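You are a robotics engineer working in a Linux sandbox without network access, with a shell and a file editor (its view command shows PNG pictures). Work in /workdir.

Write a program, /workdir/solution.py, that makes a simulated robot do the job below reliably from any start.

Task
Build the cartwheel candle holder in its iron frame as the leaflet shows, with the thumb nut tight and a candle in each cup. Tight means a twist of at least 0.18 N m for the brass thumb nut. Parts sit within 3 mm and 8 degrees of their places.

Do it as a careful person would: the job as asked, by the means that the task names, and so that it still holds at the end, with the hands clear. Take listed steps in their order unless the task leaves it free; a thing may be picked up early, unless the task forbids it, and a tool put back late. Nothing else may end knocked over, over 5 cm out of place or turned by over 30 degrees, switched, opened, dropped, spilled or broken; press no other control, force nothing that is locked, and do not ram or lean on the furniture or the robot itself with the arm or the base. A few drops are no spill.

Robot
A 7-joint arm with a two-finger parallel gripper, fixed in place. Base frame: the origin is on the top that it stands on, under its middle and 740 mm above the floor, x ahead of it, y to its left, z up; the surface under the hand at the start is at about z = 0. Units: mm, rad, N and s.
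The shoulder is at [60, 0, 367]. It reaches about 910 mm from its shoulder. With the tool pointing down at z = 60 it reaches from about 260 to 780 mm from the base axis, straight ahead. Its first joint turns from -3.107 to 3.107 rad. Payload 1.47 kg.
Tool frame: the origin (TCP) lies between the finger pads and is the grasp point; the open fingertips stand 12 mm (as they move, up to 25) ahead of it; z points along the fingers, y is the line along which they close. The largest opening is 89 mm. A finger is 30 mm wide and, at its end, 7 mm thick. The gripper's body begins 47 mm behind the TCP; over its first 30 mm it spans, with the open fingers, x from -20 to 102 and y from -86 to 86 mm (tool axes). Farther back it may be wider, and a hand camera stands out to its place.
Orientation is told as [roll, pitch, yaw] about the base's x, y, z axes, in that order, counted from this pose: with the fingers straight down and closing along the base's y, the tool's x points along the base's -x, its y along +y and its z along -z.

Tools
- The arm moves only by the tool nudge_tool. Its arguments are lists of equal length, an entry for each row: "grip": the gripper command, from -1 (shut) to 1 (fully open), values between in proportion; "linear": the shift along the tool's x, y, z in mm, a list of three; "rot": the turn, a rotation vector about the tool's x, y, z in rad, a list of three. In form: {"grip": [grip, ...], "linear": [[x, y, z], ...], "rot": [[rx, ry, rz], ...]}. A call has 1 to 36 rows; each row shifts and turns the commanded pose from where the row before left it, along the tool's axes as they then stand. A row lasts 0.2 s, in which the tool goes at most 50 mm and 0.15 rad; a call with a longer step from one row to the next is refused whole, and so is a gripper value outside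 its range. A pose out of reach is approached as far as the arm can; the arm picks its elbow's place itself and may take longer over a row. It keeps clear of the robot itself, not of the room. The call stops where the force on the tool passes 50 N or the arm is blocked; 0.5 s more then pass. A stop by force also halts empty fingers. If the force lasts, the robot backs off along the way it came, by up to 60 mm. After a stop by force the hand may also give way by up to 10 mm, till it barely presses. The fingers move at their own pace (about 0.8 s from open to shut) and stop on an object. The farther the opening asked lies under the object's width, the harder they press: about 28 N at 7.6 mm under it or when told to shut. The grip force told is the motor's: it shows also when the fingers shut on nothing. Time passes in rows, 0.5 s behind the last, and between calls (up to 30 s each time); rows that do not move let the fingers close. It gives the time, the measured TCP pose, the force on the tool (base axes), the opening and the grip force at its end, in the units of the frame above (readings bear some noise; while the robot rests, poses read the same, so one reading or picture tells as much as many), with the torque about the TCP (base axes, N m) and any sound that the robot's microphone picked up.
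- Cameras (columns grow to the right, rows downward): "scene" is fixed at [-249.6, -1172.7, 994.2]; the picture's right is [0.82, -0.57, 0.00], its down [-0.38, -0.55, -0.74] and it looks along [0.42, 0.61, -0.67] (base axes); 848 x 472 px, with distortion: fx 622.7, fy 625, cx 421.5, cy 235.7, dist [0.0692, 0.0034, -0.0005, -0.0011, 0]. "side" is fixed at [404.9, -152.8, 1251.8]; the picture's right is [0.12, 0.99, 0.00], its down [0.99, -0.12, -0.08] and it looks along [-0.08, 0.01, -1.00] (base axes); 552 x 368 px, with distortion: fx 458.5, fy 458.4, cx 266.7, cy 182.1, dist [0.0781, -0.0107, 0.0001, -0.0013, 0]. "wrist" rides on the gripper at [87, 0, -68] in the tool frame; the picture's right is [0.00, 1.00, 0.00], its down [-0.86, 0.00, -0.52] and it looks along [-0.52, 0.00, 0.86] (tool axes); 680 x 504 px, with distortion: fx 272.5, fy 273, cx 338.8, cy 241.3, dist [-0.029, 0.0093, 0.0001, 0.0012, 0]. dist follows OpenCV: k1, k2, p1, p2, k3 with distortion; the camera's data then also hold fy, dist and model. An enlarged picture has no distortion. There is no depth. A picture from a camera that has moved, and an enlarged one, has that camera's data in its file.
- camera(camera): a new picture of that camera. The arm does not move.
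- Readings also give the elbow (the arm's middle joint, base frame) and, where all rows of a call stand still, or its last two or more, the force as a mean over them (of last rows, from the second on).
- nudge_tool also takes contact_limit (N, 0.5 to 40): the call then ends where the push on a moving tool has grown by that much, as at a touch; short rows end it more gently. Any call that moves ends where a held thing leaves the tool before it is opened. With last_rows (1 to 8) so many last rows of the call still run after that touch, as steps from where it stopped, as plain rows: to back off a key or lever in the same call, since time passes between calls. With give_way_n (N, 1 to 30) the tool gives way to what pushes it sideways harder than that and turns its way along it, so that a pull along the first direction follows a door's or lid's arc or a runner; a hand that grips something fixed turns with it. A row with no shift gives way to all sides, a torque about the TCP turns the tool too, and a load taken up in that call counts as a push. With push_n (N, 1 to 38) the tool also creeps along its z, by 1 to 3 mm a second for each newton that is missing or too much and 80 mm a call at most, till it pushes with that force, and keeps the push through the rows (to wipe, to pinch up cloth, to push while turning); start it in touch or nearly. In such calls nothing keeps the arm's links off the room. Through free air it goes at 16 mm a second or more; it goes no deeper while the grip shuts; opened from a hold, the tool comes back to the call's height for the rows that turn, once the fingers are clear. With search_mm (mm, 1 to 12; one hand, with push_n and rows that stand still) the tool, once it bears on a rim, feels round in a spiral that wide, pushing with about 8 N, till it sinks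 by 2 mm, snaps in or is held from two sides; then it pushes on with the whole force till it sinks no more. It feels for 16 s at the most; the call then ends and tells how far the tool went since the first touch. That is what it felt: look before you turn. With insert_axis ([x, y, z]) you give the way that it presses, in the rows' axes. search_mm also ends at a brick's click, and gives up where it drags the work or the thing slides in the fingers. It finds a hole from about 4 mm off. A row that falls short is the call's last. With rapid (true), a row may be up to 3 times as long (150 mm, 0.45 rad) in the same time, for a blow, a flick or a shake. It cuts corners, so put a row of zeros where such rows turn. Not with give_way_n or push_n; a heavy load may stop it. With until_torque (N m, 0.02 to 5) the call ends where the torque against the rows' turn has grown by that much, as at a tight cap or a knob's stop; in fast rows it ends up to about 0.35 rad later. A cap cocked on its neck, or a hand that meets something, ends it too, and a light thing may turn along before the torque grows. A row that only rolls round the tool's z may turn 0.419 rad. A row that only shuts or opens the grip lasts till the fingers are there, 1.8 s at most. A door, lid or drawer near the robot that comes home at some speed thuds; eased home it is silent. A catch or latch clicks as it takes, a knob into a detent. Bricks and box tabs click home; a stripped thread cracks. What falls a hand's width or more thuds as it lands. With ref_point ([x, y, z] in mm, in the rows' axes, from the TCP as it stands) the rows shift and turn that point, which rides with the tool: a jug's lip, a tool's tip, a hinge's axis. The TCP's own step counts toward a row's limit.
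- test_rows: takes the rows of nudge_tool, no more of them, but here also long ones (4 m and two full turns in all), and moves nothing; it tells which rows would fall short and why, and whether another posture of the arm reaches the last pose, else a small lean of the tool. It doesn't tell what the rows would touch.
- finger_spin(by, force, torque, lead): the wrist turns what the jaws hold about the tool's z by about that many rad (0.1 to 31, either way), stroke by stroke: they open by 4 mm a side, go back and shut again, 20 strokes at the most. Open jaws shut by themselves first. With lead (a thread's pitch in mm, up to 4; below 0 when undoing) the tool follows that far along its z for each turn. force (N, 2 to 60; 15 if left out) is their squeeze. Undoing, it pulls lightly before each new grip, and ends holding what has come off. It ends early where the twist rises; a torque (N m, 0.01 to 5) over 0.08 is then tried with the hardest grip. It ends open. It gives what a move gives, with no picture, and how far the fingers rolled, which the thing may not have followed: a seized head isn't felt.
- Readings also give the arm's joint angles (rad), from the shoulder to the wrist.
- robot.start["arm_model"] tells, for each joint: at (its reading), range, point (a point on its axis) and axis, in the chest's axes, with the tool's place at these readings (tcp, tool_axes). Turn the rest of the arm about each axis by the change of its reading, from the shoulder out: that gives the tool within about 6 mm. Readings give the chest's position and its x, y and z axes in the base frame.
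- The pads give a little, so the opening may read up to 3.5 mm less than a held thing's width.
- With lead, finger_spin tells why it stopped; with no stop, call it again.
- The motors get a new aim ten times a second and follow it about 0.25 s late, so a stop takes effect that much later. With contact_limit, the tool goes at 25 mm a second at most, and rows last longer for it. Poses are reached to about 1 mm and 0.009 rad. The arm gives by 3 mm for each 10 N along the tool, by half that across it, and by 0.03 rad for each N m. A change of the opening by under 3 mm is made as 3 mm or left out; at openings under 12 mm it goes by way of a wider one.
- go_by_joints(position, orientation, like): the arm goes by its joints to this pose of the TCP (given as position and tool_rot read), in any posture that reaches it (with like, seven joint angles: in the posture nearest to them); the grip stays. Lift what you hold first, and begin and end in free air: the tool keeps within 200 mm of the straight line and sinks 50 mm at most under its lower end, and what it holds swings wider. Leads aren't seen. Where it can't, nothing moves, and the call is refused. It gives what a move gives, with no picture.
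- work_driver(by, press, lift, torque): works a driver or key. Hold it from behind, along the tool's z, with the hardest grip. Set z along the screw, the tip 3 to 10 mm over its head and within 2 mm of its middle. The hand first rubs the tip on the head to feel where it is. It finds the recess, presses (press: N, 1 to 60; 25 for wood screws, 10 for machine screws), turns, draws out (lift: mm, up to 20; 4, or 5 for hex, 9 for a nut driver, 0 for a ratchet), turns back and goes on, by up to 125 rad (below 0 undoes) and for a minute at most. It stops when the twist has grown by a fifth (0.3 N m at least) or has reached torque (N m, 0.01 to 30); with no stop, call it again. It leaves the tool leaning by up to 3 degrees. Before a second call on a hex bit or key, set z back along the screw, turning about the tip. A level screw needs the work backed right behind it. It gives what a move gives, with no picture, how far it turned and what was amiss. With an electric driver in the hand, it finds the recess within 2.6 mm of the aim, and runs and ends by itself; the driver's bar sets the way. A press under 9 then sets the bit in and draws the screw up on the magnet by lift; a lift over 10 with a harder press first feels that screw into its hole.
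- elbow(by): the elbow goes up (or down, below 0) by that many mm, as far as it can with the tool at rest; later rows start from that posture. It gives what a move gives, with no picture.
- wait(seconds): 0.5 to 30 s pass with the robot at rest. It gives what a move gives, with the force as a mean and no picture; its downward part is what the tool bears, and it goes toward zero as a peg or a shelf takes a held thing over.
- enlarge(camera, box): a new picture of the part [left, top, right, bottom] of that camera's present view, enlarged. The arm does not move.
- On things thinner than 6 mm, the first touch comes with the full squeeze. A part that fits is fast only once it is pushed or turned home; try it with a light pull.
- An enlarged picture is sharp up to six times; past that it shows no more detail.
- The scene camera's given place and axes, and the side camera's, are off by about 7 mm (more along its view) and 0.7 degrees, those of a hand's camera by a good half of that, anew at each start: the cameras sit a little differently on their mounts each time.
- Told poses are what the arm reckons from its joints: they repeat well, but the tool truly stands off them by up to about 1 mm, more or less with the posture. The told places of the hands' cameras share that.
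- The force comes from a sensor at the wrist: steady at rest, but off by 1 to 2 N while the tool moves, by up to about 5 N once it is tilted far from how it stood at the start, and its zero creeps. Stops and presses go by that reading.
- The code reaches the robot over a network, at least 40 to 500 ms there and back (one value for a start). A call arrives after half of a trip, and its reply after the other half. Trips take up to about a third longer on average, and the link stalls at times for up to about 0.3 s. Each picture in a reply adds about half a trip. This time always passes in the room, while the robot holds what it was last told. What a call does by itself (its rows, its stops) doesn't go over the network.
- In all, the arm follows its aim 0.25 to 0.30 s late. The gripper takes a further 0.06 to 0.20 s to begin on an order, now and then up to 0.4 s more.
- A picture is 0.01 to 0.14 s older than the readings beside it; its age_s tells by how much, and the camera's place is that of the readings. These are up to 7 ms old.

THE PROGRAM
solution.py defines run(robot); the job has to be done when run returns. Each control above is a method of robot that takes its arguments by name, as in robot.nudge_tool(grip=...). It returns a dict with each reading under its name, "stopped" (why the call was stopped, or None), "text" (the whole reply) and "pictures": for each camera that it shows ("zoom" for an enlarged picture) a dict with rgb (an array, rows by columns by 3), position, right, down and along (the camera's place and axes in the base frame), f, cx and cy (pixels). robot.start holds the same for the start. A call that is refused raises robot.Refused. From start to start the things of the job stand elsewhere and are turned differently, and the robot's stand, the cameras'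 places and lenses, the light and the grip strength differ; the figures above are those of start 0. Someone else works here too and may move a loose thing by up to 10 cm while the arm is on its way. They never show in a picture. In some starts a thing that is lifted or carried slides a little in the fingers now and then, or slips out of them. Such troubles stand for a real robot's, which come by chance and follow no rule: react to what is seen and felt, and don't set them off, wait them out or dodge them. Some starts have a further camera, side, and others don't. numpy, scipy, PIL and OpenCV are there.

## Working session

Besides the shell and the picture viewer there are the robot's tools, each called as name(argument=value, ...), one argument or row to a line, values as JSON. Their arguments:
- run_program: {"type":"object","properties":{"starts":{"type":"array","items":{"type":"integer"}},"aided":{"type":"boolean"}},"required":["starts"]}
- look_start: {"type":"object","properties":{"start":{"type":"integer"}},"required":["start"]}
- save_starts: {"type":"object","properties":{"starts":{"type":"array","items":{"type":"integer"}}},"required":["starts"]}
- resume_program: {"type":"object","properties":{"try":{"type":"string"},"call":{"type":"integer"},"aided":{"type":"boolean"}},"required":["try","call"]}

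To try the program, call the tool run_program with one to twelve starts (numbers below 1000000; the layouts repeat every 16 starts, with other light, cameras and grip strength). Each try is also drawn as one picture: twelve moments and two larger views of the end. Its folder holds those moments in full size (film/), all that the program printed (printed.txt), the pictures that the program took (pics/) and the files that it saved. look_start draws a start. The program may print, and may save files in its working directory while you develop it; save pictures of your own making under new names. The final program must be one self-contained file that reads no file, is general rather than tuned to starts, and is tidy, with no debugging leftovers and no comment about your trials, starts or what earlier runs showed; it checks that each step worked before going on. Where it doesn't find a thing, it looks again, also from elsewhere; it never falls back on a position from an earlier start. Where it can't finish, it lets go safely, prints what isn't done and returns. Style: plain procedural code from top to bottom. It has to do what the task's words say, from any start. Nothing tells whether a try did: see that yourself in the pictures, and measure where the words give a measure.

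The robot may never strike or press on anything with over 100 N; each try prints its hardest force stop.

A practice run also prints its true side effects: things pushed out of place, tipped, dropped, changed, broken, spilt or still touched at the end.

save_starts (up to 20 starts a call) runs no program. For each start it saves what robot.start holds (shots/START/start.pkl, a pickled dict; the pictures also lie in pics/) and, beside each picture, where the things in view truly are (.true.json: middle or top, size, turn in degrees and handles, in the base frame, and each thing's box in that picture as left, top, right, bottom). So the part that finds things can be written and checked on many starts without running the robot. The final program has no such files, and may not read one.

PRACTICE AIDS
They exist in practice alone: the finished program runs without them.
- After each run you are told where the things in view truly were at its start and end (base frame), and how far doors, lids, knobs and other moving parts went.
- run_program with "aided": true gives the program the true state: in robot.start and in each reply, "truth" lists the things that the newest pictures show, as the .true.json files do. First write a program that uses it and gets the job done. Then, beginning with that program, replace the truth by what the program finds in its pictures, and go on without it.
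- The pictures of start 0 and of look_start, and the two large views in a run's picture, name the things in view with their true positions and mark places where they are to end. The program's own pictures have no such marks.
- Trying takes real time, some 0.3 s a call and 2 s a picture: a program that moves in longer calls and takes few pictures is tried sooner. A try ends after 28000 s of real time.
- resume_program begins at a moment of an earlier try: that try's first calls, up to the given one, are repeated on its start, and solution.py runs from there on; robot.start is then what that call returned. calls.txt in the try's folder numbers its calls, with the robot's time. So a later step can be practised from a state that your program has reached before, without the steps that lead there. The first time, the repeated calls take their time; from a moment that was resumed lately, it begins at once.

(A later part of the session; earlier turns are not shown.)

run_program(
  starts=[0],
  aided=true,
)

```text
start 0: the program ran to its end; ended at 2 s after 6 calls; force stops 0; side effects: none; picture: runs/002_start0/film.png
truly, at the start (base frame, mm): iron wheel frame middle [327.0, -168.0, 32.0], turned -5.0 degrees; curved rim piece middle [345.0, 56.0, 13.0], turned 91.0 degrees; brass candle cup middle [560.0, -526.0, 18.0], turned 137.0 degrees; beeswax candle middle [430.0, -385.0, 56.0], turned -90.0 degrees; curved rim piece middle [300.0, 132.0, 13.0], turned 90.0 degrees; brass candle cup middle [287.0, -672.0, 18.0], turned -83.0 degrees; beeswax candle middle [430.0, -465.0, 56.0], turned -90.0 degrees; curved rim piece middle [301.0, 239.0, 13.0], turned 98.0 degrees; brass candle cup middle [507.0, -435.0, 18.0], turned -172.0 degrees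; beeswax candle middle [430.0, -545.0, 56.0], turned -90.0 degrees; slotted wheel hub middle [316.0, 417.0, 13.0], turned -12.0 degrees; wheel spoke middle [230.0, -355.0, 8.0], turned 0.0 degrees; wheel spoke middle [216.0, -412.0, 8.0], turned 163.0 degrees; wheel spoke middle [456.0, -648.0, 8.0], turned 76.0 degrees; wheel spoke middle [263.0, -497.0, 8.0], turned -26.0 degrees; wheel spoke middle [76.0, -484.0, 8.0], turned -142.0 degrees
truly, at the end (base frame, mm): iron wheel frame middle [327.0, -168.0, 32.0], turned -5.0 degrees; curved rim piece middle [345.0, 56.0, 13.0], turned 91.0 degrees; brass candle cup middle [560.0, -526.0, 18.0], turned 137.0 degrees; beeswax candle middle [430.0, -385.0, 56.0], turned -90.0 degrees; curved rim piece middle [300.0, 132.0, 13.0], turned 90.0 degrees; brass candle cup middle [287.0, -672.0, 18.0], turned -83.0 degrees; beeswax candle middle [430.0, -465.0, 56.0], turned -90.0 degrees; curved rim piece middle [301.0, 239.0, 13.0], turned 98.0 degrees; brass candle cup middle [507.0, -435.0, 18.0], turned -172.0 degrees; beeswax candle middle [430.0, -545.0, 56.0], turned -90.0 degrees; slotted wheel hub middle [316.0, 417.0, 13.0], turned -12.0 degrees; wheel spoke middle [230.0, -355.0, 8.0], turned 0.0 degrees; wheel spoke middle [216.0, -412.0, 8.0], turned 163.0 degrees; wheel spoke middle [456.0, -648.0, 8.0], turned 76.0 degrees; wheel spoke middle [263.0, -497.0, 8.0], turned -26.0 degrees; wheel spoke middle [76.0, -484.0, 8.0], turned -142.0 degrees
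_delattr__', '__dict__', '__dir__', '__doc__', '__eq__', '__firstlineno__', '__format__', '__ge__', '__getattr__', '__getattribute__', '__getstate__', '__gt__', '__hash__', '__init__', '__init_subclass__', '__le__', '__lt__', '__module__', '__ne__', '__new__', '__reduce__', '__reduce_ex__', '__repr__', '__setattr__', '__sizeof__', '__static_attributes__', '__str__', '__subclasshook__', '__weakref__', '_answer', '_n', 'start']
leaf_scene {'position': array([ -249.6, -1172.7,   994.2]), 'right': array([ 0.8211, -0.5708,  0.    ]), 'down': array([-0.3825, -0.5502, -0.7423]), 'along': array([ 0.4237,  0.6095, -0.6701]), 'f': 1497.7, 'cx': 283.7, 'cy': 488.9, 'age_s': 0.071, 'rgb': (475, 848, 3)}
2.41 times; it has an f, cx and cy of its own
leaf_wrist {'position': array([375.3,  -8.3, 347.8]), 'right': array([0.0014, 1.    , 0.0018]), 'down': array([ 0.8551, -0.0021,  0.5184]), 'along': array([ 0.5184,  0.0009, -0.8551]), 'f': 430.6, 'cx': 517.7, 'cy': 110.6, 'age_s': 0.017, 'rgb': (507, 680, 3)}
frame_scene {'position': array([ -249.6, -1172.7,   994.2]), 'right': array([ 0.8211, -0.5708,  0.    ]), 'down': array([-0.3825, -0.5502, -0.7423]), 'along': array([ 0.4237,  0.6095, -0.6701]), 'f': 2703.6, 'cx': 603.4, 'cy': 327.0, 'age_s': 0.083, 'rgb': (475, 848, 3)}
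rims_scene {'position': array([ -249.6, -1172.7,   994.2]), 'right': array([ 0.8211, -0.5708,  0.    ]), 'down': array([-0.3825, -0.5502, -0.7423]), 'along': array([ 0.4237,  0.6095, -0.6701]), 'f': 2711.5, 'cx': 841.4, 'cy': 629.2, 'age_s': 0.109, 'rgb': (475, 848, 3)}
block_scene {'position': array([ -249.6, -1172.7,   994.2]), 'right': array([ 0.8211, -0.5708,  0.    ]), 'down': array([-0.3825, -0.5502, -0.7423]), 'along': array([ 0.4237,  0.6095, -0.6701]), 'f': 1610.7, 'cx': 208.8, 'cy': 92.0, 'age_s': 0.068, 'rgb': (475, 848, 3)}
dict_keys(['stopped', 'text', 'time_s', 'position', 'tool_rot', 'ft_force', 'moment', 'finger_gap', 'gripper_force', 'joint angles', 'elbow', "joints allow a turn about the tool's z of", 'chest position', 'chest axes', 'truth', 'pictures']) time_s: 1.8
position: [402.0, -7.7, 281.0]
tool_rot: [0.002, -0.004, 0.0]
ft_force: [-0.2, 0.0, -0.1]
moment: [-0.02, -0.04, 0.01]
finger_gap: 88.8
gripper_force: 0.0
joint angles: [1.117, -0.759, -1.014, 2.512, -0.682, 1.187, -2.594]
elbow: [20.0, -183.0, 598.7]
joints allow a turn about the tool's z of: [6.283, -0.698]
chest position: [-0.1, -0.1, 367.1]
chest axes: [[1.0, 0.0, 0.0], [0.0, 1.0, 0.0], [0.0, 0.0, 1.0]] dict_keys([])
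```

```bash
cd /workdir; ls -R runs/002_start0; cat runs/002_start0/calls.txt; ls
```

```text
runs/002_start0:
block_scene.png
calls.txt
film
film.png
frame_scene.png
leaf_scene.png
leaf_wrist.png
pics
printed.txt
rims_scene.png
solution.py

runs/002_start0/film:
00_0s.png
01_0s.png
02_0s.png
03_0s.png
04_0s.png
05_0s.png
06_2s.png
07_2s.png
08_2s.png
09_2s.png
10_2s.png
11_2s.png

runs/002_start0/pics:
000_scene.json
000_scene.png
000_side.json
000_side.png
000_wrist.json
000_wrist.png
001_zoom.json
001_zoom.png
002_zoom.json
002_zoom.png
003_zoom.json
003_zoom.png
004_zoom.json
004_zoom.png
005_zoom.json
005_zoom.png
1 0.1 s enlarge
2 0.2 s enlarge
3 0.4 s enlarge
4 0.5 s enlarge
5 0.7 s enlarge
6 1.8 s nudge_tool
pics
runs
shots
solution.py
start0
tmp
```

View /workdir/runs/002_start0/film.png

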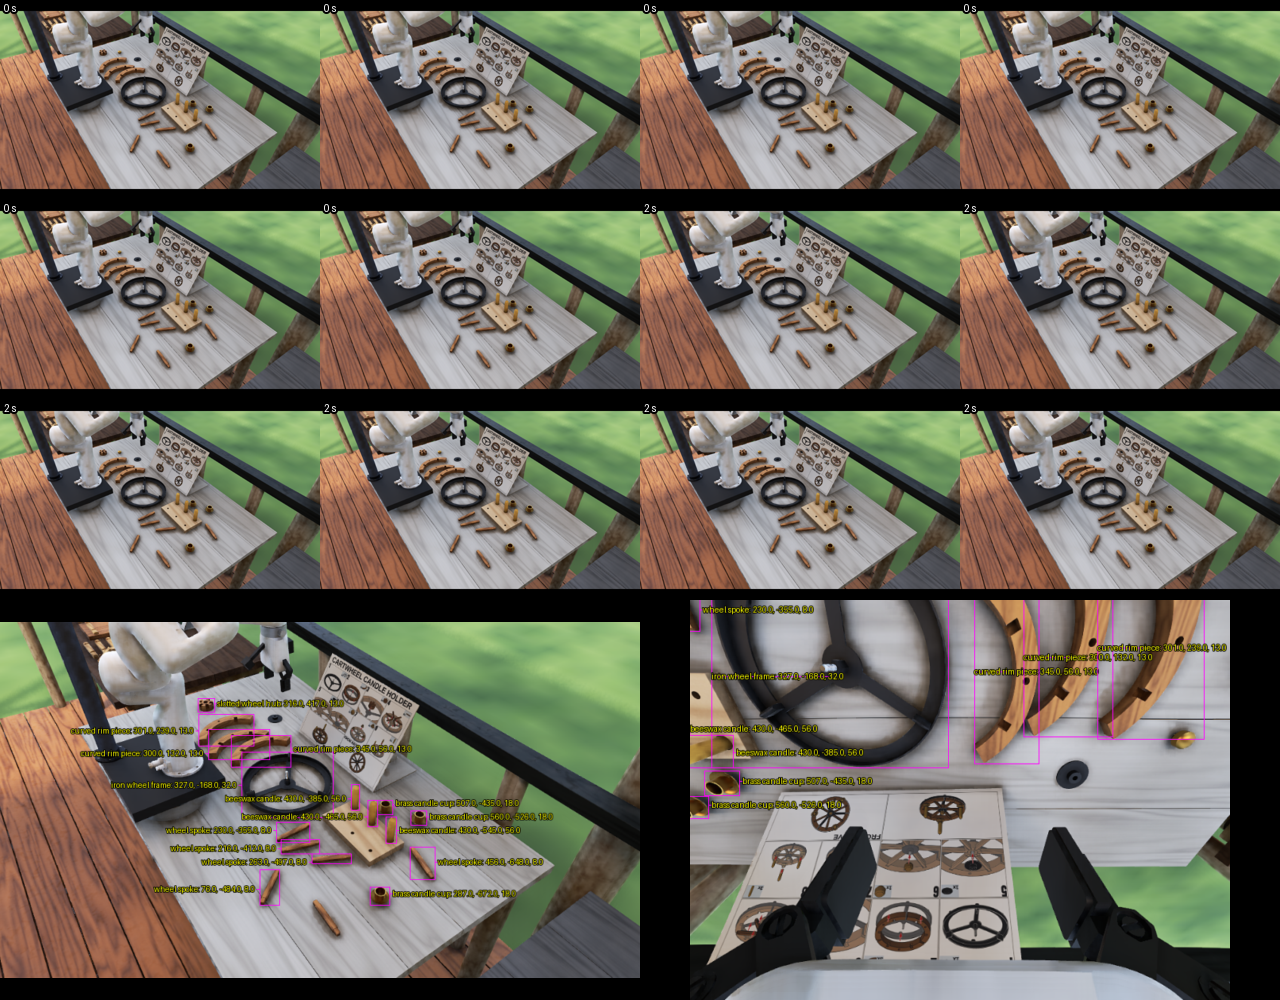

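View /workdir/runs/002_start0/leaf_scene.png

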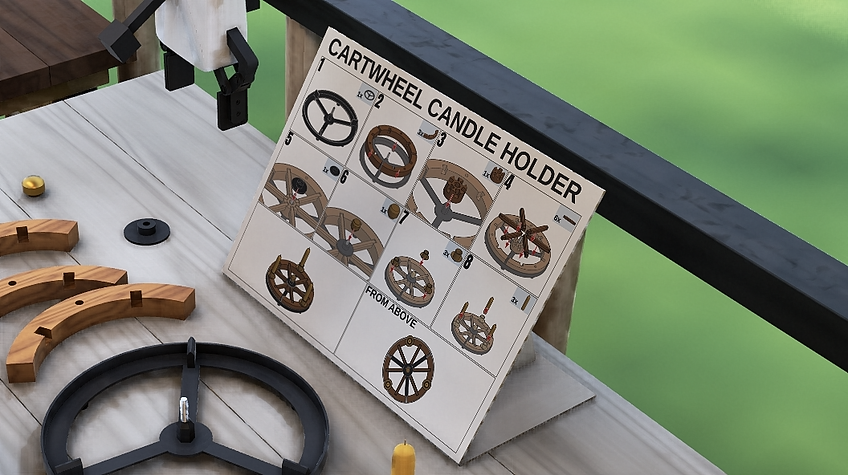

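View /workdir/runs/002_start0/frame_scene.png

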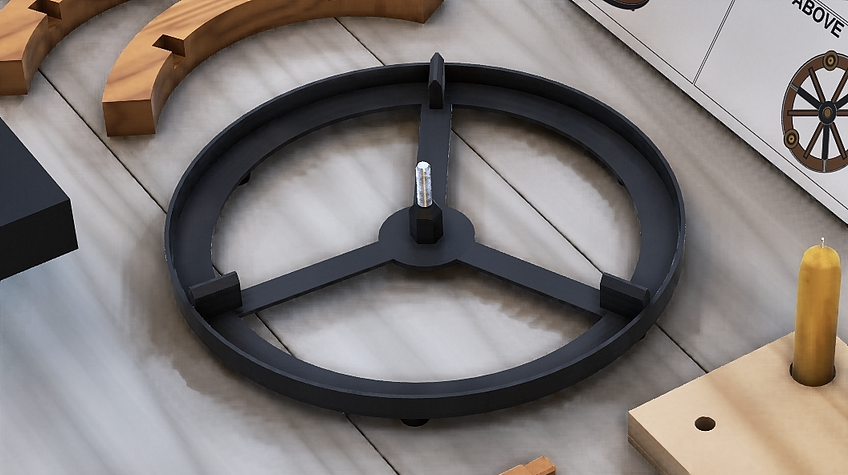

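View /workdir/runs/002_start0/rims_scene.png

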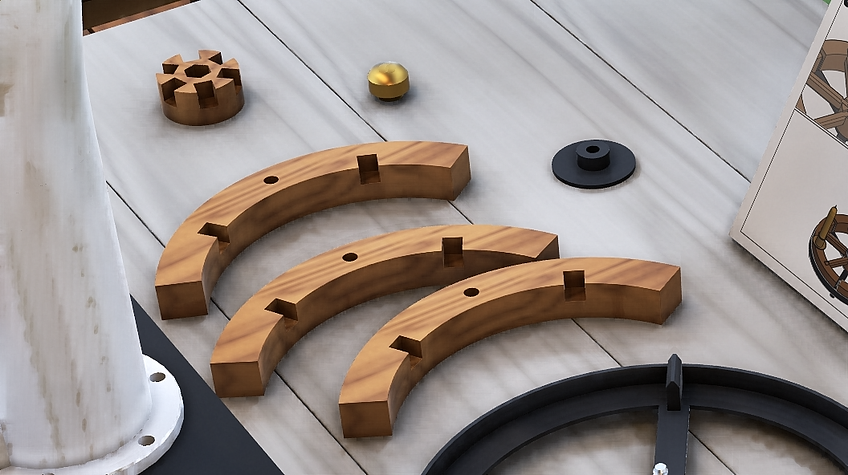

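View /workdir/runs/002_start0/block_scene.png

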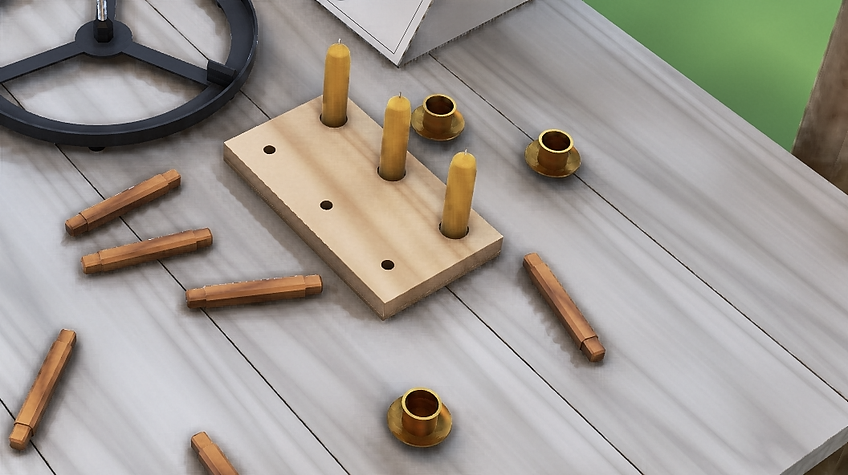

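```bash
cd /workdir; cat > solution.py <<'EOF'
import numpy as np, cv2
from scipy.spatial.transform import Rotation as Rot
R0=np.diag([-1.,1,-1])
def save(name, p):
    cv2.imwrite(name+'.png', p['rgb'][:,:,::-1])
def run(robot):
    for i,b in enumerate([[420,55,490,105],[470,75,555,150],[405,95,475,150],[455,120,535,180],[400,130,515,225]]):
        r=robot.enlarge(camera='scene', box=b); save(f'leaf{i}', r['pictures']['zoom']); print(r['text'])
    # face the leaflet
    r=robot.go_by_joints(position=[330,-110,230], orientation=[0,-0.35,0])
    print(r['text'])
    r=robot.camera(camera='wrist'); save('w0', r['pictures']['wrist'])
    r=robot.go_by_joints(position=[380,-110,300], orientation=[0,0,3.14])
    print(r['text'])
    r=robot.camera(camera='wrist'); save('w1', r['pictures']['wrist'])
    print(r['truth'])
EOF
```

```text
(no output)
```

run_program(
  starts=[0],
  aided=true,
)

```text
start 0: the program ran to its end; ended at 7 s after 9 calls; force stops 0; side effects: none; picture: runs/003_start0/film.png
truly, at the start (base frame, mm): iron wheel frame middle [327.0, -168.0, 32.0], turned -5.0 degrees; curved rim piece middle [345.0, 56.0, 13.0], turned 91.0 degrees; brass candle cup middle [560.0, -526.0, 18.0], turned 137.0 degrees; beeswax candle middle [430.0, -385.0, 56.0], turned -90.0 degrees; curved rim piece middle [300.0, 132.0, 13.0], turned 90.0 degrees; brass candle cup middle [287.0, -672.0, 18.0], turned -83.0 degrees; beeswax candle middle [430.0, -465.0, 56.0], turned -90.0 degrees; curved rim piece middle [301.0, 239.0, 13.0], turned 98.0 degrees; brass candle cup middle [507.0, -435.0, 18.0], turned -172.0 degrees; beeswax candle middle [430.0, -545.0, 56.0], turned -90.0 degrees; slotted wheel hub middle [316.0, 417.0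, 13.0], turned -12.0 degrees; wheel spoke middle [230.0, -355.0, 8.0], turned 0.0 degrees; wheel spoke middle [216.0, -412.0, 8.0], turned 163.0 degrees; wheel spoke middle [456.0, -648.0, 8.0], turned 76.0 degrees; wheel spoke middle [263.0, -497.0, 8.0], turned -26.0 degrees; wheel spoke middle [76.0, -484.0, 8.0], turned -142.0 degrees
truly, at the end (base frame, mm): iron wheel frame middle [327.0, -168.0, 32.0], turned -5.0 degrees; curved rim piece middle [345.0, 56.0, 13.0], turned 91.0 degrees; brass candle cup middle [560.0, -526.0, 18.0], turned 137.0 degrees; beeswax candle middle [430.0, -385.0, 56.0], turned -90.0 degrees; curved rim piece middle [300.0, 132.0, 13.0], turned 90.0 degrees; brass candle cup middle [287.0, -672.0, 18.0], turned -83.0 degrees; beeswax candle middle [430.0, -465.0, 56.0], turned -90.0 degrees; curved rim piece middle [301.0, 239.0, 13.0], turned 98.0 degrees; brass candle cup middle [507.0, -435.0, 18.0], turned -172.0 degrees; beeswax candle middle [430.0, -545.0, 56.0], turned -90.0 degrees; slotted wheel hub middle [316.0, 417.0, 13.0], turned -12.0 degrees; wheel spoke middle [230.0, -355.0, 8.0], turned 0.0 degrees; wheel spoke middle [216.0, -412.0, 8.0], turned 163.0 degrees; wheel spoke middle [456.0, -648.0, 8.0], turned 76.0 degrees; wheel spoke middle [263.0, -497.0, 8.0], turned -26.0 degrees; wheel spoke middle [76.0, -484.0, 8.0], turned -142.0 degrees
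.02, 0.01]
finger_gap: 88.8
gripper_force: 0.1
joint angles: [-0.485, -0.422, 0.141, 2.525, 0.066, 1.038, -0.387]
elbow: [-1.1, 40.1, 655.9]
chest position: [-0.1, -0.1, 367.1]
chest axes: [[1.0, 0.0, 0.0], [0.0, 1.0, 0.0], [0.0, 0.0, 1.0]]
[{'name': 'iron wheel frame', 'centre': [327.0, -168.0, 32.0], 'size': [289.0, 289.0, 63.0], 'yaw': -5.0, 'tilt': 0, 'foot_top_z': [0.0, 63.0]}, {'name': 'curved rim piece', 'centre': [345.0, 56.0, 13.0], 'size': [79.0, 238.0, 26.0], 'yaw': 91.0, 'tilt': 0, 'foot_top_z': [0.0, 26.0]}, {'name': 'brass candle cup', 'centre': [560.0, -526.0, 18.0], 'size': [48.0, 48.0, 36.0], 'yaw': 137.0, 'tilt': 0, 'foot_top_z': [0.0, 36.0]}, {'name': 'beeswax candle', 'centre': [430.0, -385.0, 56.0], 'size': [22.0, 22.0, 102.0], 'yaw': -90.0, 'tilt': 0, 'foot_top_z': [5.0, 107.0]}, {'name': 'curved rim piece', 'centre': [300.0, 132.0, 13.0], 'size': [79.0, 238.0, 26.0], 'yaw': 90.0, 'tilt': 0, 'foot_top_z': [0.0, 26.0]}, {'name': 'brass candle cup', 'centre': [287.0, -672.0, 18.0], 'size': [48.0, 48.0, 36.0], 'yaw': -83.0, 'tilt': 0, 'foot_top_z': [0.0, 36.0]}, {'name': 'beeswax candle', 'centre': [430.0, -465.0, 56.0], 'size': [22.0, 22.0, 102.0], 'yaw': -90.0, 'tilt': 0, 'foot_top_z': [5.0, 107.0]}, {'name': 'curved rim piece', 'centre': [301.0, 239.0, 13.0], 'size': [79.0, 238.0, 26.0], 'yaw': 98.0, 'tilt': 0, 'foot_top_z': [0.0, 26.0]}, {'name': 'brass candle cup', 'centre': [507.0, -435.0, 18.0], 'size': [48.0, 48.0, 36.0], 'yaw': -172.0, 'tilt': 0, 'foot_top_z': [0.0, 36.0]}, {'name': 'beeswax candle', 'centre': [430.0, -545.0, 56.0], 'size': [22.0, 22.0, 102.0], 'yaw': -90.0, 'tilt': 0, 'foot_top_z': [5.0, 107.0]}, {'name': 'slotted wheel hub', 'centre': [316.0, 417.0, 13.0], 'size': [55.0, 56.0, 26.0], 'yaw': -12.0, 'tilt': 0, 'foot_top_z': [0.0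, 26.0]}, {'name': 'wheel spoke', 'centre': [230.0, -355.0, 8.0], 'size': [110.0, 15.0, 15.0], 'yaw': 0.0, 'tilt': 0, 'foot_top_z': [0.0, 15.0]}, {'name': 'wheel spoke', 'centre': [216.0, -412.0, 8.0], 'size': [110.0, 15.0, 15.0], 'yaw': 163.0, 'tilt': 0, 'foot_top_z': [0.0, 15.0]}, {'name': 'wheel spoke', 'centre': [456.0, -648.0, 8.0], 'size': [110.0, 15.0, 15.0], 'yaw': 76.0, 'tilt': 0, 'foot_top_z': [0.0, 15.0]}, {'name': 'wheel spoke', 'centre': [263.0, -497.0, 8.0], 'size': [110.0, 15.0, 15.0], 'yaw': -26.0, 'tilt': 0, 'foot_top_z': [0.0, 15.0]}, {'name': 'wheel spoke', 'centre': [76.0, -484.0, 8.0], 'size': [110.0, 15.0, 15.0], 'yaw': -142.0, 'tilt': 0, 'foot_top_z': [0.0, 15.0]}]
```

```bash
cd /workdir/runs/003_start0; cat printed.txt | head -50; python3 -c "
import cv2, numpy as np
a=[cv2.imread(f'leaf{i}.png') for i in range(4)]
cv2.imwrite('../../tmp/leaf.png',np.vstack([np.hstack(a[:2]),np.hstack(a[2:])]))
a=[cv2.imread(f'w{i}.png') for i in range(2)]
cv2.imwrite('../../tmp/w.png',np.hstack(a))
"
```

```text
9.66 times; it has an f, cx and cy of its own
6.41 times; it has an f, cx and cy of its own
8.73 times; it has an f, cx and cy of its own
7.97 times; it has an f, cx and cy of its own
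5.04 times; it has an f, cx and cy of its own
time_s: 2.8
position: [330.0, -110.0, 230.0]
tool_rot: [-0.003, -0.349, 0.004]
ft_force: [0.1, 0.4, -0.1]
moment: [-0.07, 0.0, 0.01]
finger_gap: 88.8
gripper_force: 0.0
joint angles: [0.304, -1.1, -1.018, 2.99, -1.037, 0.841, -2.939]
elbow: [-164.0, -117.0, 524.7]
chest position: [-0.1, -0.1, 367.1]
chest axes: [[1.0, 0.0, 0.0], [0.0, 1.0, 0.0], [0.0, 0.0, 1.0]]
time_s: 6.6
position: [379.8, -110.5, 300.3]
tool_rot: [-0.002, -0.004, 3.14]
ft_force: [-0.1, -0.1, 0.1]
moment: [0.01, -0.02, 0.01]
finger_gap: 88.8
gripper_force: 0.1
joint angles: [-0.485, -0.422, 0.141, 2.525, 0.066, 1.038, -0.387]
elbow: [-1.1, 40.1, 655.9]
chest position: [-0.1, -0.1, 367.1]
chest axes: [[1.0, 0.0, 0.0], [0.0, 1.0, 0.0], [0.0, 0.0, 1.0]]
[{'name': 'iron wheel frame', 'centre': [327.0, -168.0, 32.0], 'size': [289.0, 289.0, 63.0], 'yaw': -5.0, 'tilt': 0, 'foot_top_z': [0.0, 63.0]}, {'name': 'curved rim piece', 'centre': [345.0, 56.0, 13.0], 'size': [79.0, 238.0, 26.0], 'yaw': 91.0, 'tilt': 0, 'foot_top_z': [0.0, 26.0]}, {'name': 'brass candle cup', 'centre': [560.0, -526.0, 18.0], 'size': [48.0, 48.0, 36.0], 'yaw': 137.0, 'tilt': 0, 'foot_top_z': [0.0, 36.0]}, {'name': 'beeswax candle', 'centre': [430.0, -385.0, 56.0], 'size': [22.0, 22.0, 102.0], 'yaw': -90.0, 'tilt': 0, 'foot_top_z': [5.0, 107.0]}, {'name': 'curved rim piece', 'centre': [300.0, 132.0, 13.0], 'size': [79.0, 238.0, 26.0], 'yaw': 90.0, 'tilt': 0, 'foot_top_z': [0.0, 26.0]}, {'name': 'brass candle cup', 'centre': [287.0, -672.0, 18.0], 'size': [48.0, 48.0, 36.0], 'yaw': -83.0, 'tilt': 0, 'foot_top_z': [0.0, 36.0]}, {'name': 'beeswax candle', 'centre': [430.0, -465.0, 56.0], 'size': [22.0, 22.0, 102.0], 'yaw': -90.0, 'tilt': 0, 'foot_top_z': [5.0, 107.0]}, {'name': 'curved rim piece',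 'centre': [301.0, 239.0, 13.0], 'size': [79.0, 238.0, 26.0], 'yaw': 98.0, 'tilt': 0, 'foot_top_z': [0.0, 26.0]}, {'name': 'brass candle cup', 'centre': [507.0, -435.0, 18.0], 'size': [48.0, 48.0, 36.0], 'yaw': -172.0, 'tilt': 0, 'foot_top_z': [0.0, 36.0]}, {'name': 'beeswax candle', 'centre': [430.0, -545.0, 56.0], 'size': [22.0, 22.0, 102.0], 'yaw': -90.0, 'tilt': 0, 'foot_top_z': [5.0, 107.0]}, {'name': 'slotted wheel hub', 'centre': [316.0, 417.0, 13.0], 'size': [55.0, 56.0, 26.0], 'yaw': -12.0, 'tilt': 0, 'foot_top_z': [0.0, 26.0]}, {'name': 'wheel spoke', 'centre': [230.0, -355.0, 8.0], 'size': [110.0, 15.0, 15.0], 'yaw': 0.0, 'tilt': 0, 'foot_top_z': [0.0, 15.0]}, {'name': 'wheel spoke', 'centre': [216.0, -412.0, 8.0], 'size': [110.0, 15.0, 15.0], 'yaw': 163.0, 'tilt': 0, 'foot_top_z': [0.0, 15.0]}, {'name': 'wheel spoke', 'centre': [456.0, -648.0, 8.0], 'size': [110.0, 15.0, 15.0], 'yaw': 76.0, 'tilt': 0, 'foot_top_z': [0.0, 15.0]}, {'name': 'wheel spoke', 'centre': [263.0, -497.0, 8.0], 'size': [110.0, 15.0, 15.0], 'yaw': -26.0, 'tilt': 0, 'foot_top_z': [0.0, 15.0]}, {'name': 'wheel spoke', 'centre': [76.0, -484.0, 8.0], 'size': [110.0, 15.0, 15.0], 'yaw': -142.0, 'tilt': 0, 'foot_top_z': [0.0, 15.0]}]
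```

View /workdir/tmp/leaf.png

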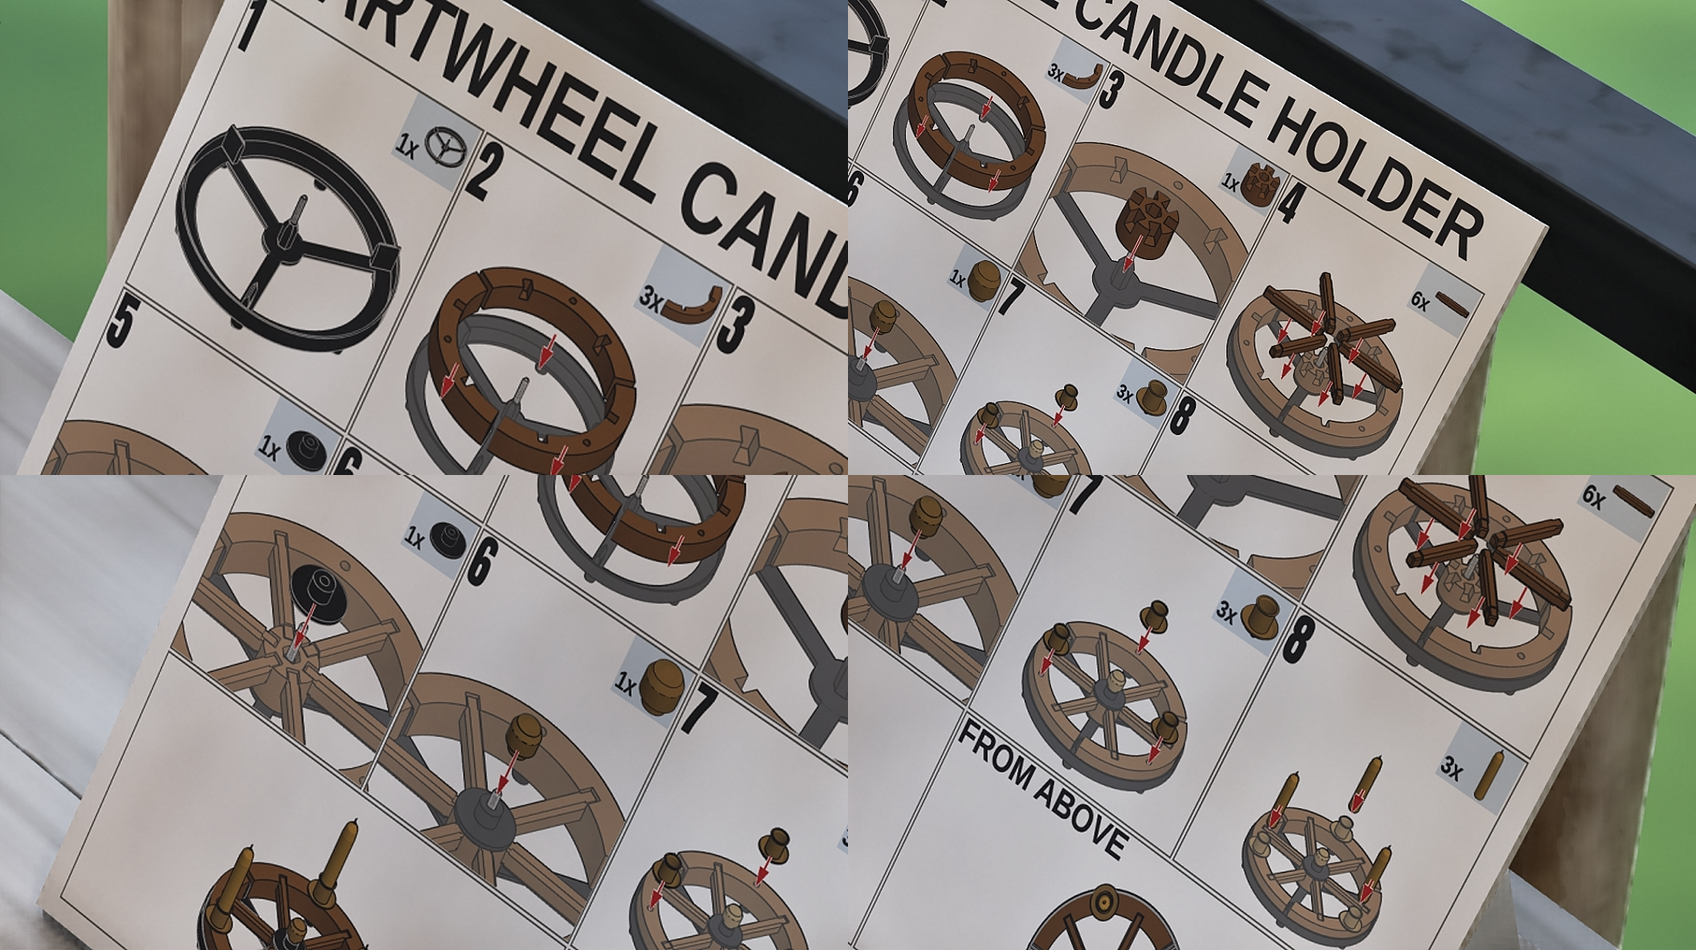

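View /workdir/tmp/w.png

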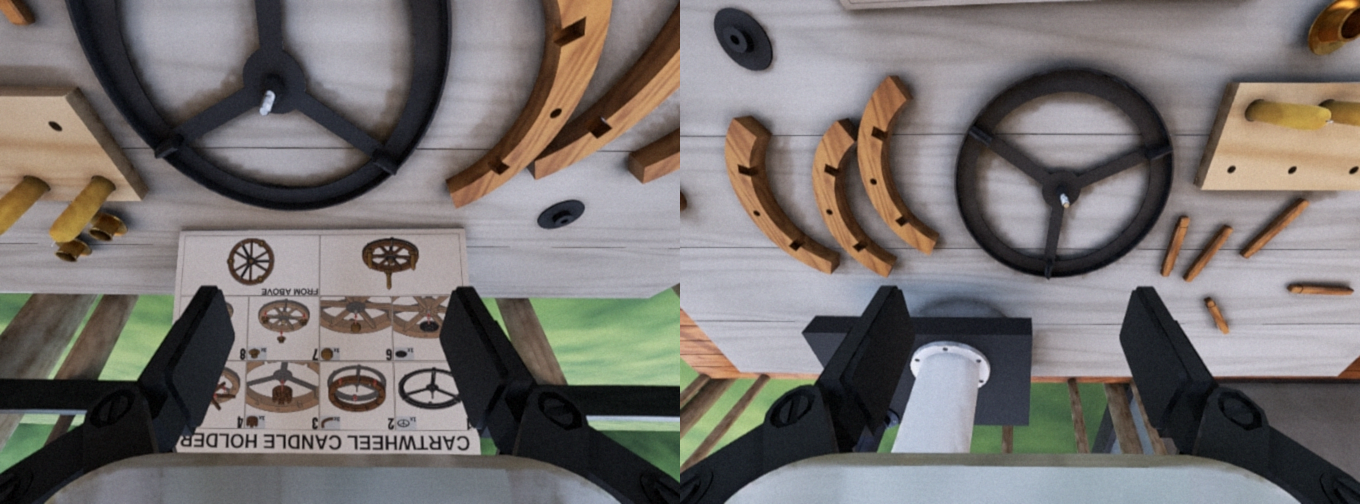

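```bash
mkdir -p /workdir/dev; cd /workdir; cat > dev/base.py <<'EOF'
import numpy as np, cv2, json
from scipy.spatial.transform import Rotation as Rot
R0=np.diag([-1.,1,-1])
def rot_of(rpy): return Rot.from_euler('xyz', rpy).as_matrix() @ R0
def rpy_of(R): return Rot.from_matrix(R @ R0.T).as_euler('xyz')
class S: pass
st=S()
def note(r):
    st.r=r
    if 'position' in r:
        st.p=np.array(r['position'],float); st.R=rot_of(r['tool_rot'])
    return r
def begin(robot):
    st.robot=robot; st.grip=1.; note(robot.start)
def move(p,R=None,grip=None,step=45.,turn=0.14,**kw):
    R=st.R if R is None else R
    if grip is not None: st.grip=grip
    p=np.array(p,float)
    d=p-st.p; w=Rot.from_matrix(st.R.T@R).as_rotvec()
    n=int(max(1,np.ceil(np.linalg.norm(d)/step),np.ceil(np.linalg.norm(w)/turn)))
    Rc=st.R.copy(); lin=[];rot=[]
    for i in range(n):
        lin.append((Rc.T@d/n).tolist()); rot.append((w/n).tolist()); Rc=Rc@Rot.from_rotvec(w/n).as_matrix()
    for i in range(0,n,36):
        r=note(st.robot.nudge_tool(grip=[st.grip]*len(lin[i:i+36]),linear=lin[i:i+36],rot=rot[i:i+36],**kw))
        if r['stopped']: print('STOP',r['stopped']); break
    return r
def jgo(p,R,like=None):
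    p=np.array(p,float)
    if like is None:
        a=np.arctan2(p[1],p[0]-60); y=rpy_of(R)[2]
        like=[a,-0.2,0,2.2,0,1.0,(a-y+2*np.pi)%(2*np.pi)-np.pi]
    return note(st.robot.go_by_joints(position=p.tolist(),orientation=rpy_of(R).tolist(),like=[float(x) for x in like]))
CAM_P=np.array([87.,0,-68]); a_=np.arcsin(0.5184)
CAM_R=np.array([[0,1,0],[-np.cos(a_),0,-np.sin(a_)],[-np.sin(a_),0,np.cos(a_)]])
def zoom(pt,half):
    c=CAM_R@(st.R.T@(np.array(pt,float)-st.p)-CAM_P)
    x,y=c[:2]/c[2]; r2=x*x+y*y; k=1-0.029*r2+0.0093*r2*r2
    u,v=338.8+272.5*x*k,241.3+273*y*k
    h=272.5*half/c[2]
    box=[max(0,u-h),max(0,v-h*0.74),min(680,u+h),min(504,v+h*0.74)]
    r=st.robot.enlarge(camera='wrist',box=[int(round(b)) for b in box])
    return r['pictures']['zoom']
def view(pt,dist,yaw,lean,off=0.35):
    """tool pose: camera sees pt at angle off above its axis; tool leaned by lean about its y"""
    R=Rot.from_euler('z',yaw).as_matrix()@R0@Rot.from_euler('y',lean).as_matrix()
    ray=CAM_R.T@np.array([0,-np.sin(off),np.cos(off)])
    return np.array(pt,float)-R@(CAM_P+dist*ray),R
EOF
cat dev/base.py - > solution.py <<'EOF'
def run(robot):
    begin(robot)
    n=[0]
    def snap(name,pt,half):
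        z=zoom(pt,half); n[0]+=1
        cv2.imwrite(f'{name}.png',z['rgb'][:,:,::-1]); json.dump({k:(v.tolist() if hasattr(v,'tolist') else v) for k,v in z.items() if k!='rgb'},open(name+'.json','w'))
    def go(pt,dist,yaw,lean,off=0.35):
        p,R=view(pt,dist,yaw,lean,off)
        if st.p[2]<220: move([st.p[0],st.p[1],230])
        jgo([p[0],p[1],max(230,p[2])],R); r=move(p,R); r=move(p,R); print(np.round(p,1),np.round(rpy_of(R),3),r['position'],r['tool_rot'],r['joint angles'])
    F=[327,-168,20]
    for i,yaw in enumerate([0,1.57,3.0,-1.57]):
        go(F,330,yaw,0); snap(f'frame{i}',F,210); snap(f'post{i}',[327,-168,30],70)
    for i,yaw in enumerate([0,2.0,-2.0]):
        go(F,200,yaw,0,0.2); snap(f'postn{i}',[327,-168,35],45)
    go(F,210,0,-0.55,0.15); snap('postside',[327,-168,35],45)
    snap('divside',[327+125*np.cos(np.radians(55)),-168+125*np.sin(np.radians(55)),25],50)
    D=[327-125,-168+11,25]
    go(D,190,1.57,-0.5,0.15); snap('div0',D,40)
    go(D,190,3.0,-0.5,0.15); snap('div1',D,40)
    go(D,190,3.0,0.19); snap('div2',D,40)
    H=[316,417,13]
    go(H,180,0.9,0.19); snap('hub0',H,45)
    go(H,190,0.9,-0.5,0.15); snap('hub1',H,45)
    P=[301,239,13]
    go(P,260,0,0.19); snap('rim0',P,170); snap('rim0a',[301-70,239,26],50); snap('rim0b',[301-110,239-30,26],50)
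    go(P,220,1.57,-0.5,0.15); snap('rim1',P,150); snap('rim1a',[301-70,239,20],45)
    P=[450,365,8]
    go(P,180,0.6,0.19); snap('nut0',P,50)
    go(P,190,0.6,-0.6,0.15); snap('nut1',P,50)
    P=[485,165,5]
    go(P,180,0.0,0.19); snap('wash0',P,50)
    go(P,190,0.0,-0.6,0.15); snap('wash1',P,50)
    P=[76,-484,8]
    go(P,180,-0.9,0.19); snap('spoke0',P,70)
    go(P,190,-0.9,-0.6,0.15); snap('spoke1',P,70)
    go(P,190,-2.3,-0.6,0.15); snap('spoke2',P,50)
    P=[287,-672,18]
    go(P,190,-1.2,0.0,0.45); snap('cup0',P,40)
    go(P,200,-1.2,-0.8,0.1); snap('cup1',P,40)
    P=[430,-465,60]
    go(P,250,-0.3,-0.5,0.1); snap('candle1',P,140); snap('candle2',[430,-465,95],40)
EOF
```

```text
(no output)
```

run_program(
  starts=[0],
)

```text
start 0: the program crashed; ended at 44 s after 36 calls; force stops 0; side effects: none; picture: runs/004_start0/film.png
truly, at the start (base frame, mm): iron wheel frame middle [327.0, -168.0, 32.0], turned -5.0 degrees; curved rim piece middle [345.0, 56.0, 13.0], turned 91.0 degrees; brass candle cup middle [560.0, -526.0, 18.0], turned 137.0 degrees; beeswax candle middle [430.0, -385.0, 56.0], turned -90.0 degrees; curved rim piece middle [300.0, 132.0, 13.0], turned 90.0 degrees; brass candle cup middle [287.0, -672.0, 18.0], turned -83.0 degrees; beeswax candle middle [430.0, -465.0, 56.0], turned -90.0 degrees; curved rim piece middle [301.0, 239.0, 13.0], turned 98.0 degrees; brass candle cup middle [507.0, -435.0, 18.0], turned -172.0 degrees; beeswax candle middle [430.0, -545.0, 56.0], turned -90.0 degrees; slotted wheel hub middle [316.0, 417.0, 13.0], turned -12.0 degrees; wheel spoke middle [230.0, -355.0, 8.0], turned 0.0 degrees; wheel spoke middle [216.0, -412.0, 8.0], turned 163.0 degrees; wheel spoke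 middle [456.0, -648.0, 8.0], turned 76.0 degrees; wheel spoke middle [263.0, -497.0, 8.0], turned -26.0 degrees; wheel spoke middle [76.0, -484.0, 8.0], turned -142.0 degrees
truly, at the end (base frame, mm): iron wheel frame middle [327.0, -168.0, 32.0], turned -5.0 degrees; curved rim piece middle [345.0, 56.0, 13.0], turned 91.0 degrees; brass candle cup middle [560.0, -526.0, 18.0], turned 137.0 degrees; beeswax candle middle [430.0, -385.0, 56.0], turned -90.0 degrees; curved rim piece middle [300.0, 132.0, 13.0], turned 90.0 degrees; brass candle cup middle [287.0, -672.0, 18.0], turned -83.0 degrees; beeswax candle middle [430.0, -465.0, 56.0], turned -90.0 degrees; curved rim piece middle [301.0, 239.0, 13.0], turned 98.0 degrees; brass candle cup middle [507.0, -435.0, 18.0], turned -172.0 degrees; beeswax candle middle [430.0, -545.0, 56.0], turned -90.0 degrees; slotted wheel hub middle [316.0, 417.0, 13.0], turned -12.0 degrees; wheel spoke middle [230.0, -355.0, 8.0], turned 0.0 degrees; wheel spoke middle [216.0, -412.0, 8.0], turned 163.0 degrees; wheel spoke middle [456.0, -648.0, 8.0], turned 76.0 degrees; wheel spoke middle [263.0, -497.0, 8.0], turned -26.0 degrees; wheel spoke middle [76.0, -484.0, 8.0], turned -142.0 degrees
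[ 350.1 -168.   275.7] [0. 0. 0.] [350.2, -168.2, 275.6] [0.009, 0.0, -0.007] [-0.73, -0.4, 0.194, 2.58, 0.099, 0.962, 2.539]
[ 327.  -144.9  275.7] [0.   0.   1.57] [327.3, -144.8, 275.7] [0.003, 0.007, 1.571] [-0.81, -0.546, 0.304, 2.674, 0.178, 0.998, 0.927]
[ 304.2 -164.7  275.7] [0. 0. 3.] [304.4, -164.3, 276.2] [0.002, 0.0, 3.0] [-0.218, -0.597, -0.356, 2.698, -0.234, 1.023, -0.251]
[ 327.  -191.1  275.7] [ 0.    0.   -1.57] [326.9, -190.9, 276.2] [0.0, 0.0, -1.576] [-0.288, -0.447, -0.318, 2.602, -0.164, 0.972, -2.049]
[ 346.4 -168.   140.2] [0. 0. 0.] [345.5, -167.2, 140.1] [0.002, -0.002, -0.005] [-1.058, -0.061, 0.541, 2.747, 0.079, 0.449, 2.559]
[ 318.9 -150.4  140.2] [0. 0. 2.] [319.7, -150.0, 140.1] [0.0, -0.002, 2.0] [-1.021, -0.168, 0.543, 2.847, 0.202, 0.449, 0.475]
[ 318.9 -185.6  140.2] [ 0.  0. -2.] [319.4, -184.7, 140.4] [0.005, 0.0, -1.993] [-0.33, -0.096, -0.305, 2.794, -0.065, 0.435, -1.723]
Traceback (most recent call last):
  File "solution.py", line 64, in run
    go(F,210,0,-0.55,0.15); snap('postside',[327,-168,35],45)
    ~~^^^^^^^^^^^^^^^^^^^^
  File "solution.py", line 58, in go
    jgo([p[0],p[1],max(230,p[2])],R); r=move(p,R); r=move(p,R); print(np.round(p,1),np.round(rpy_of(R),3),r['position'],r['tool_rot'],r['joint angles'])
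    ~~~^^^^^^^^^^^^^^^^^^^^^^^^^^^^^
  File "solution.py", line 33, in jgo
    return note(st.robot.go_by_joints(position=p.tolist(),orientation=rpy_of(R).tolist(),like=[float(x) for x in like]))
                ~~~~~~~~~~~~~~~~~~~~~^^^^^^^^^^^^^^^^^^^^^^^^^^^^^^^^^^^^^^^^^^^^^^^^^^^^^^^^^^^^^^^^^^^^^^^^^^^^^^^^^^
Refused: it found no way there; nothing moved
```

```bash
cd /workdir; cat > dev/mont.py <<'EOF'
import sys, cv2, numpy as np
def mont(files,out,cols=2,scale=1.0,gamma=1.0):
    a=[cv2.imread(f) if isinstance(f,str) else f for f in files]
    a=[x for x in a if x is not None]
    h=max(x.shape[0] for x in a); w=max(x.shape[1] for x in a)
    a=[cv2.copyMakeBorder(x,0,h-x.shape[0],0,w-x.shape[1],cv2.BORDER_CONSTANT) for x in a]
    while len(a)%cols: a.append(np.zeros_like(a[0]))
    m=np.vstack([np.hstack(a[i:i+cols]) for i in range(0,len(a),cols)])
    if gamma!=1: m=(255*(m/255.)**gamma).astype(np.uint8)
    if scale!=1: m=cv2.resize(m,None,fx=scale,fy=scale,interpolation=cv2.INTER_AREA if scale<1 else cv2.INTER_CUBIC)
    cv2.imwrite(out,m)
if __name__=='__main__':
    mont(sys.argv[4:],'/workdir/tmp/m.png',int(sys.argv[1]),float(sys.argv[2]),float(sys.argv[3]))
EOF
cd runs/004_start0; python3 ../../dev/mont.py 2 1.2 0.6 frame0.png frame2.png postn0.png postn1.png
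```

```text
(no output)
```

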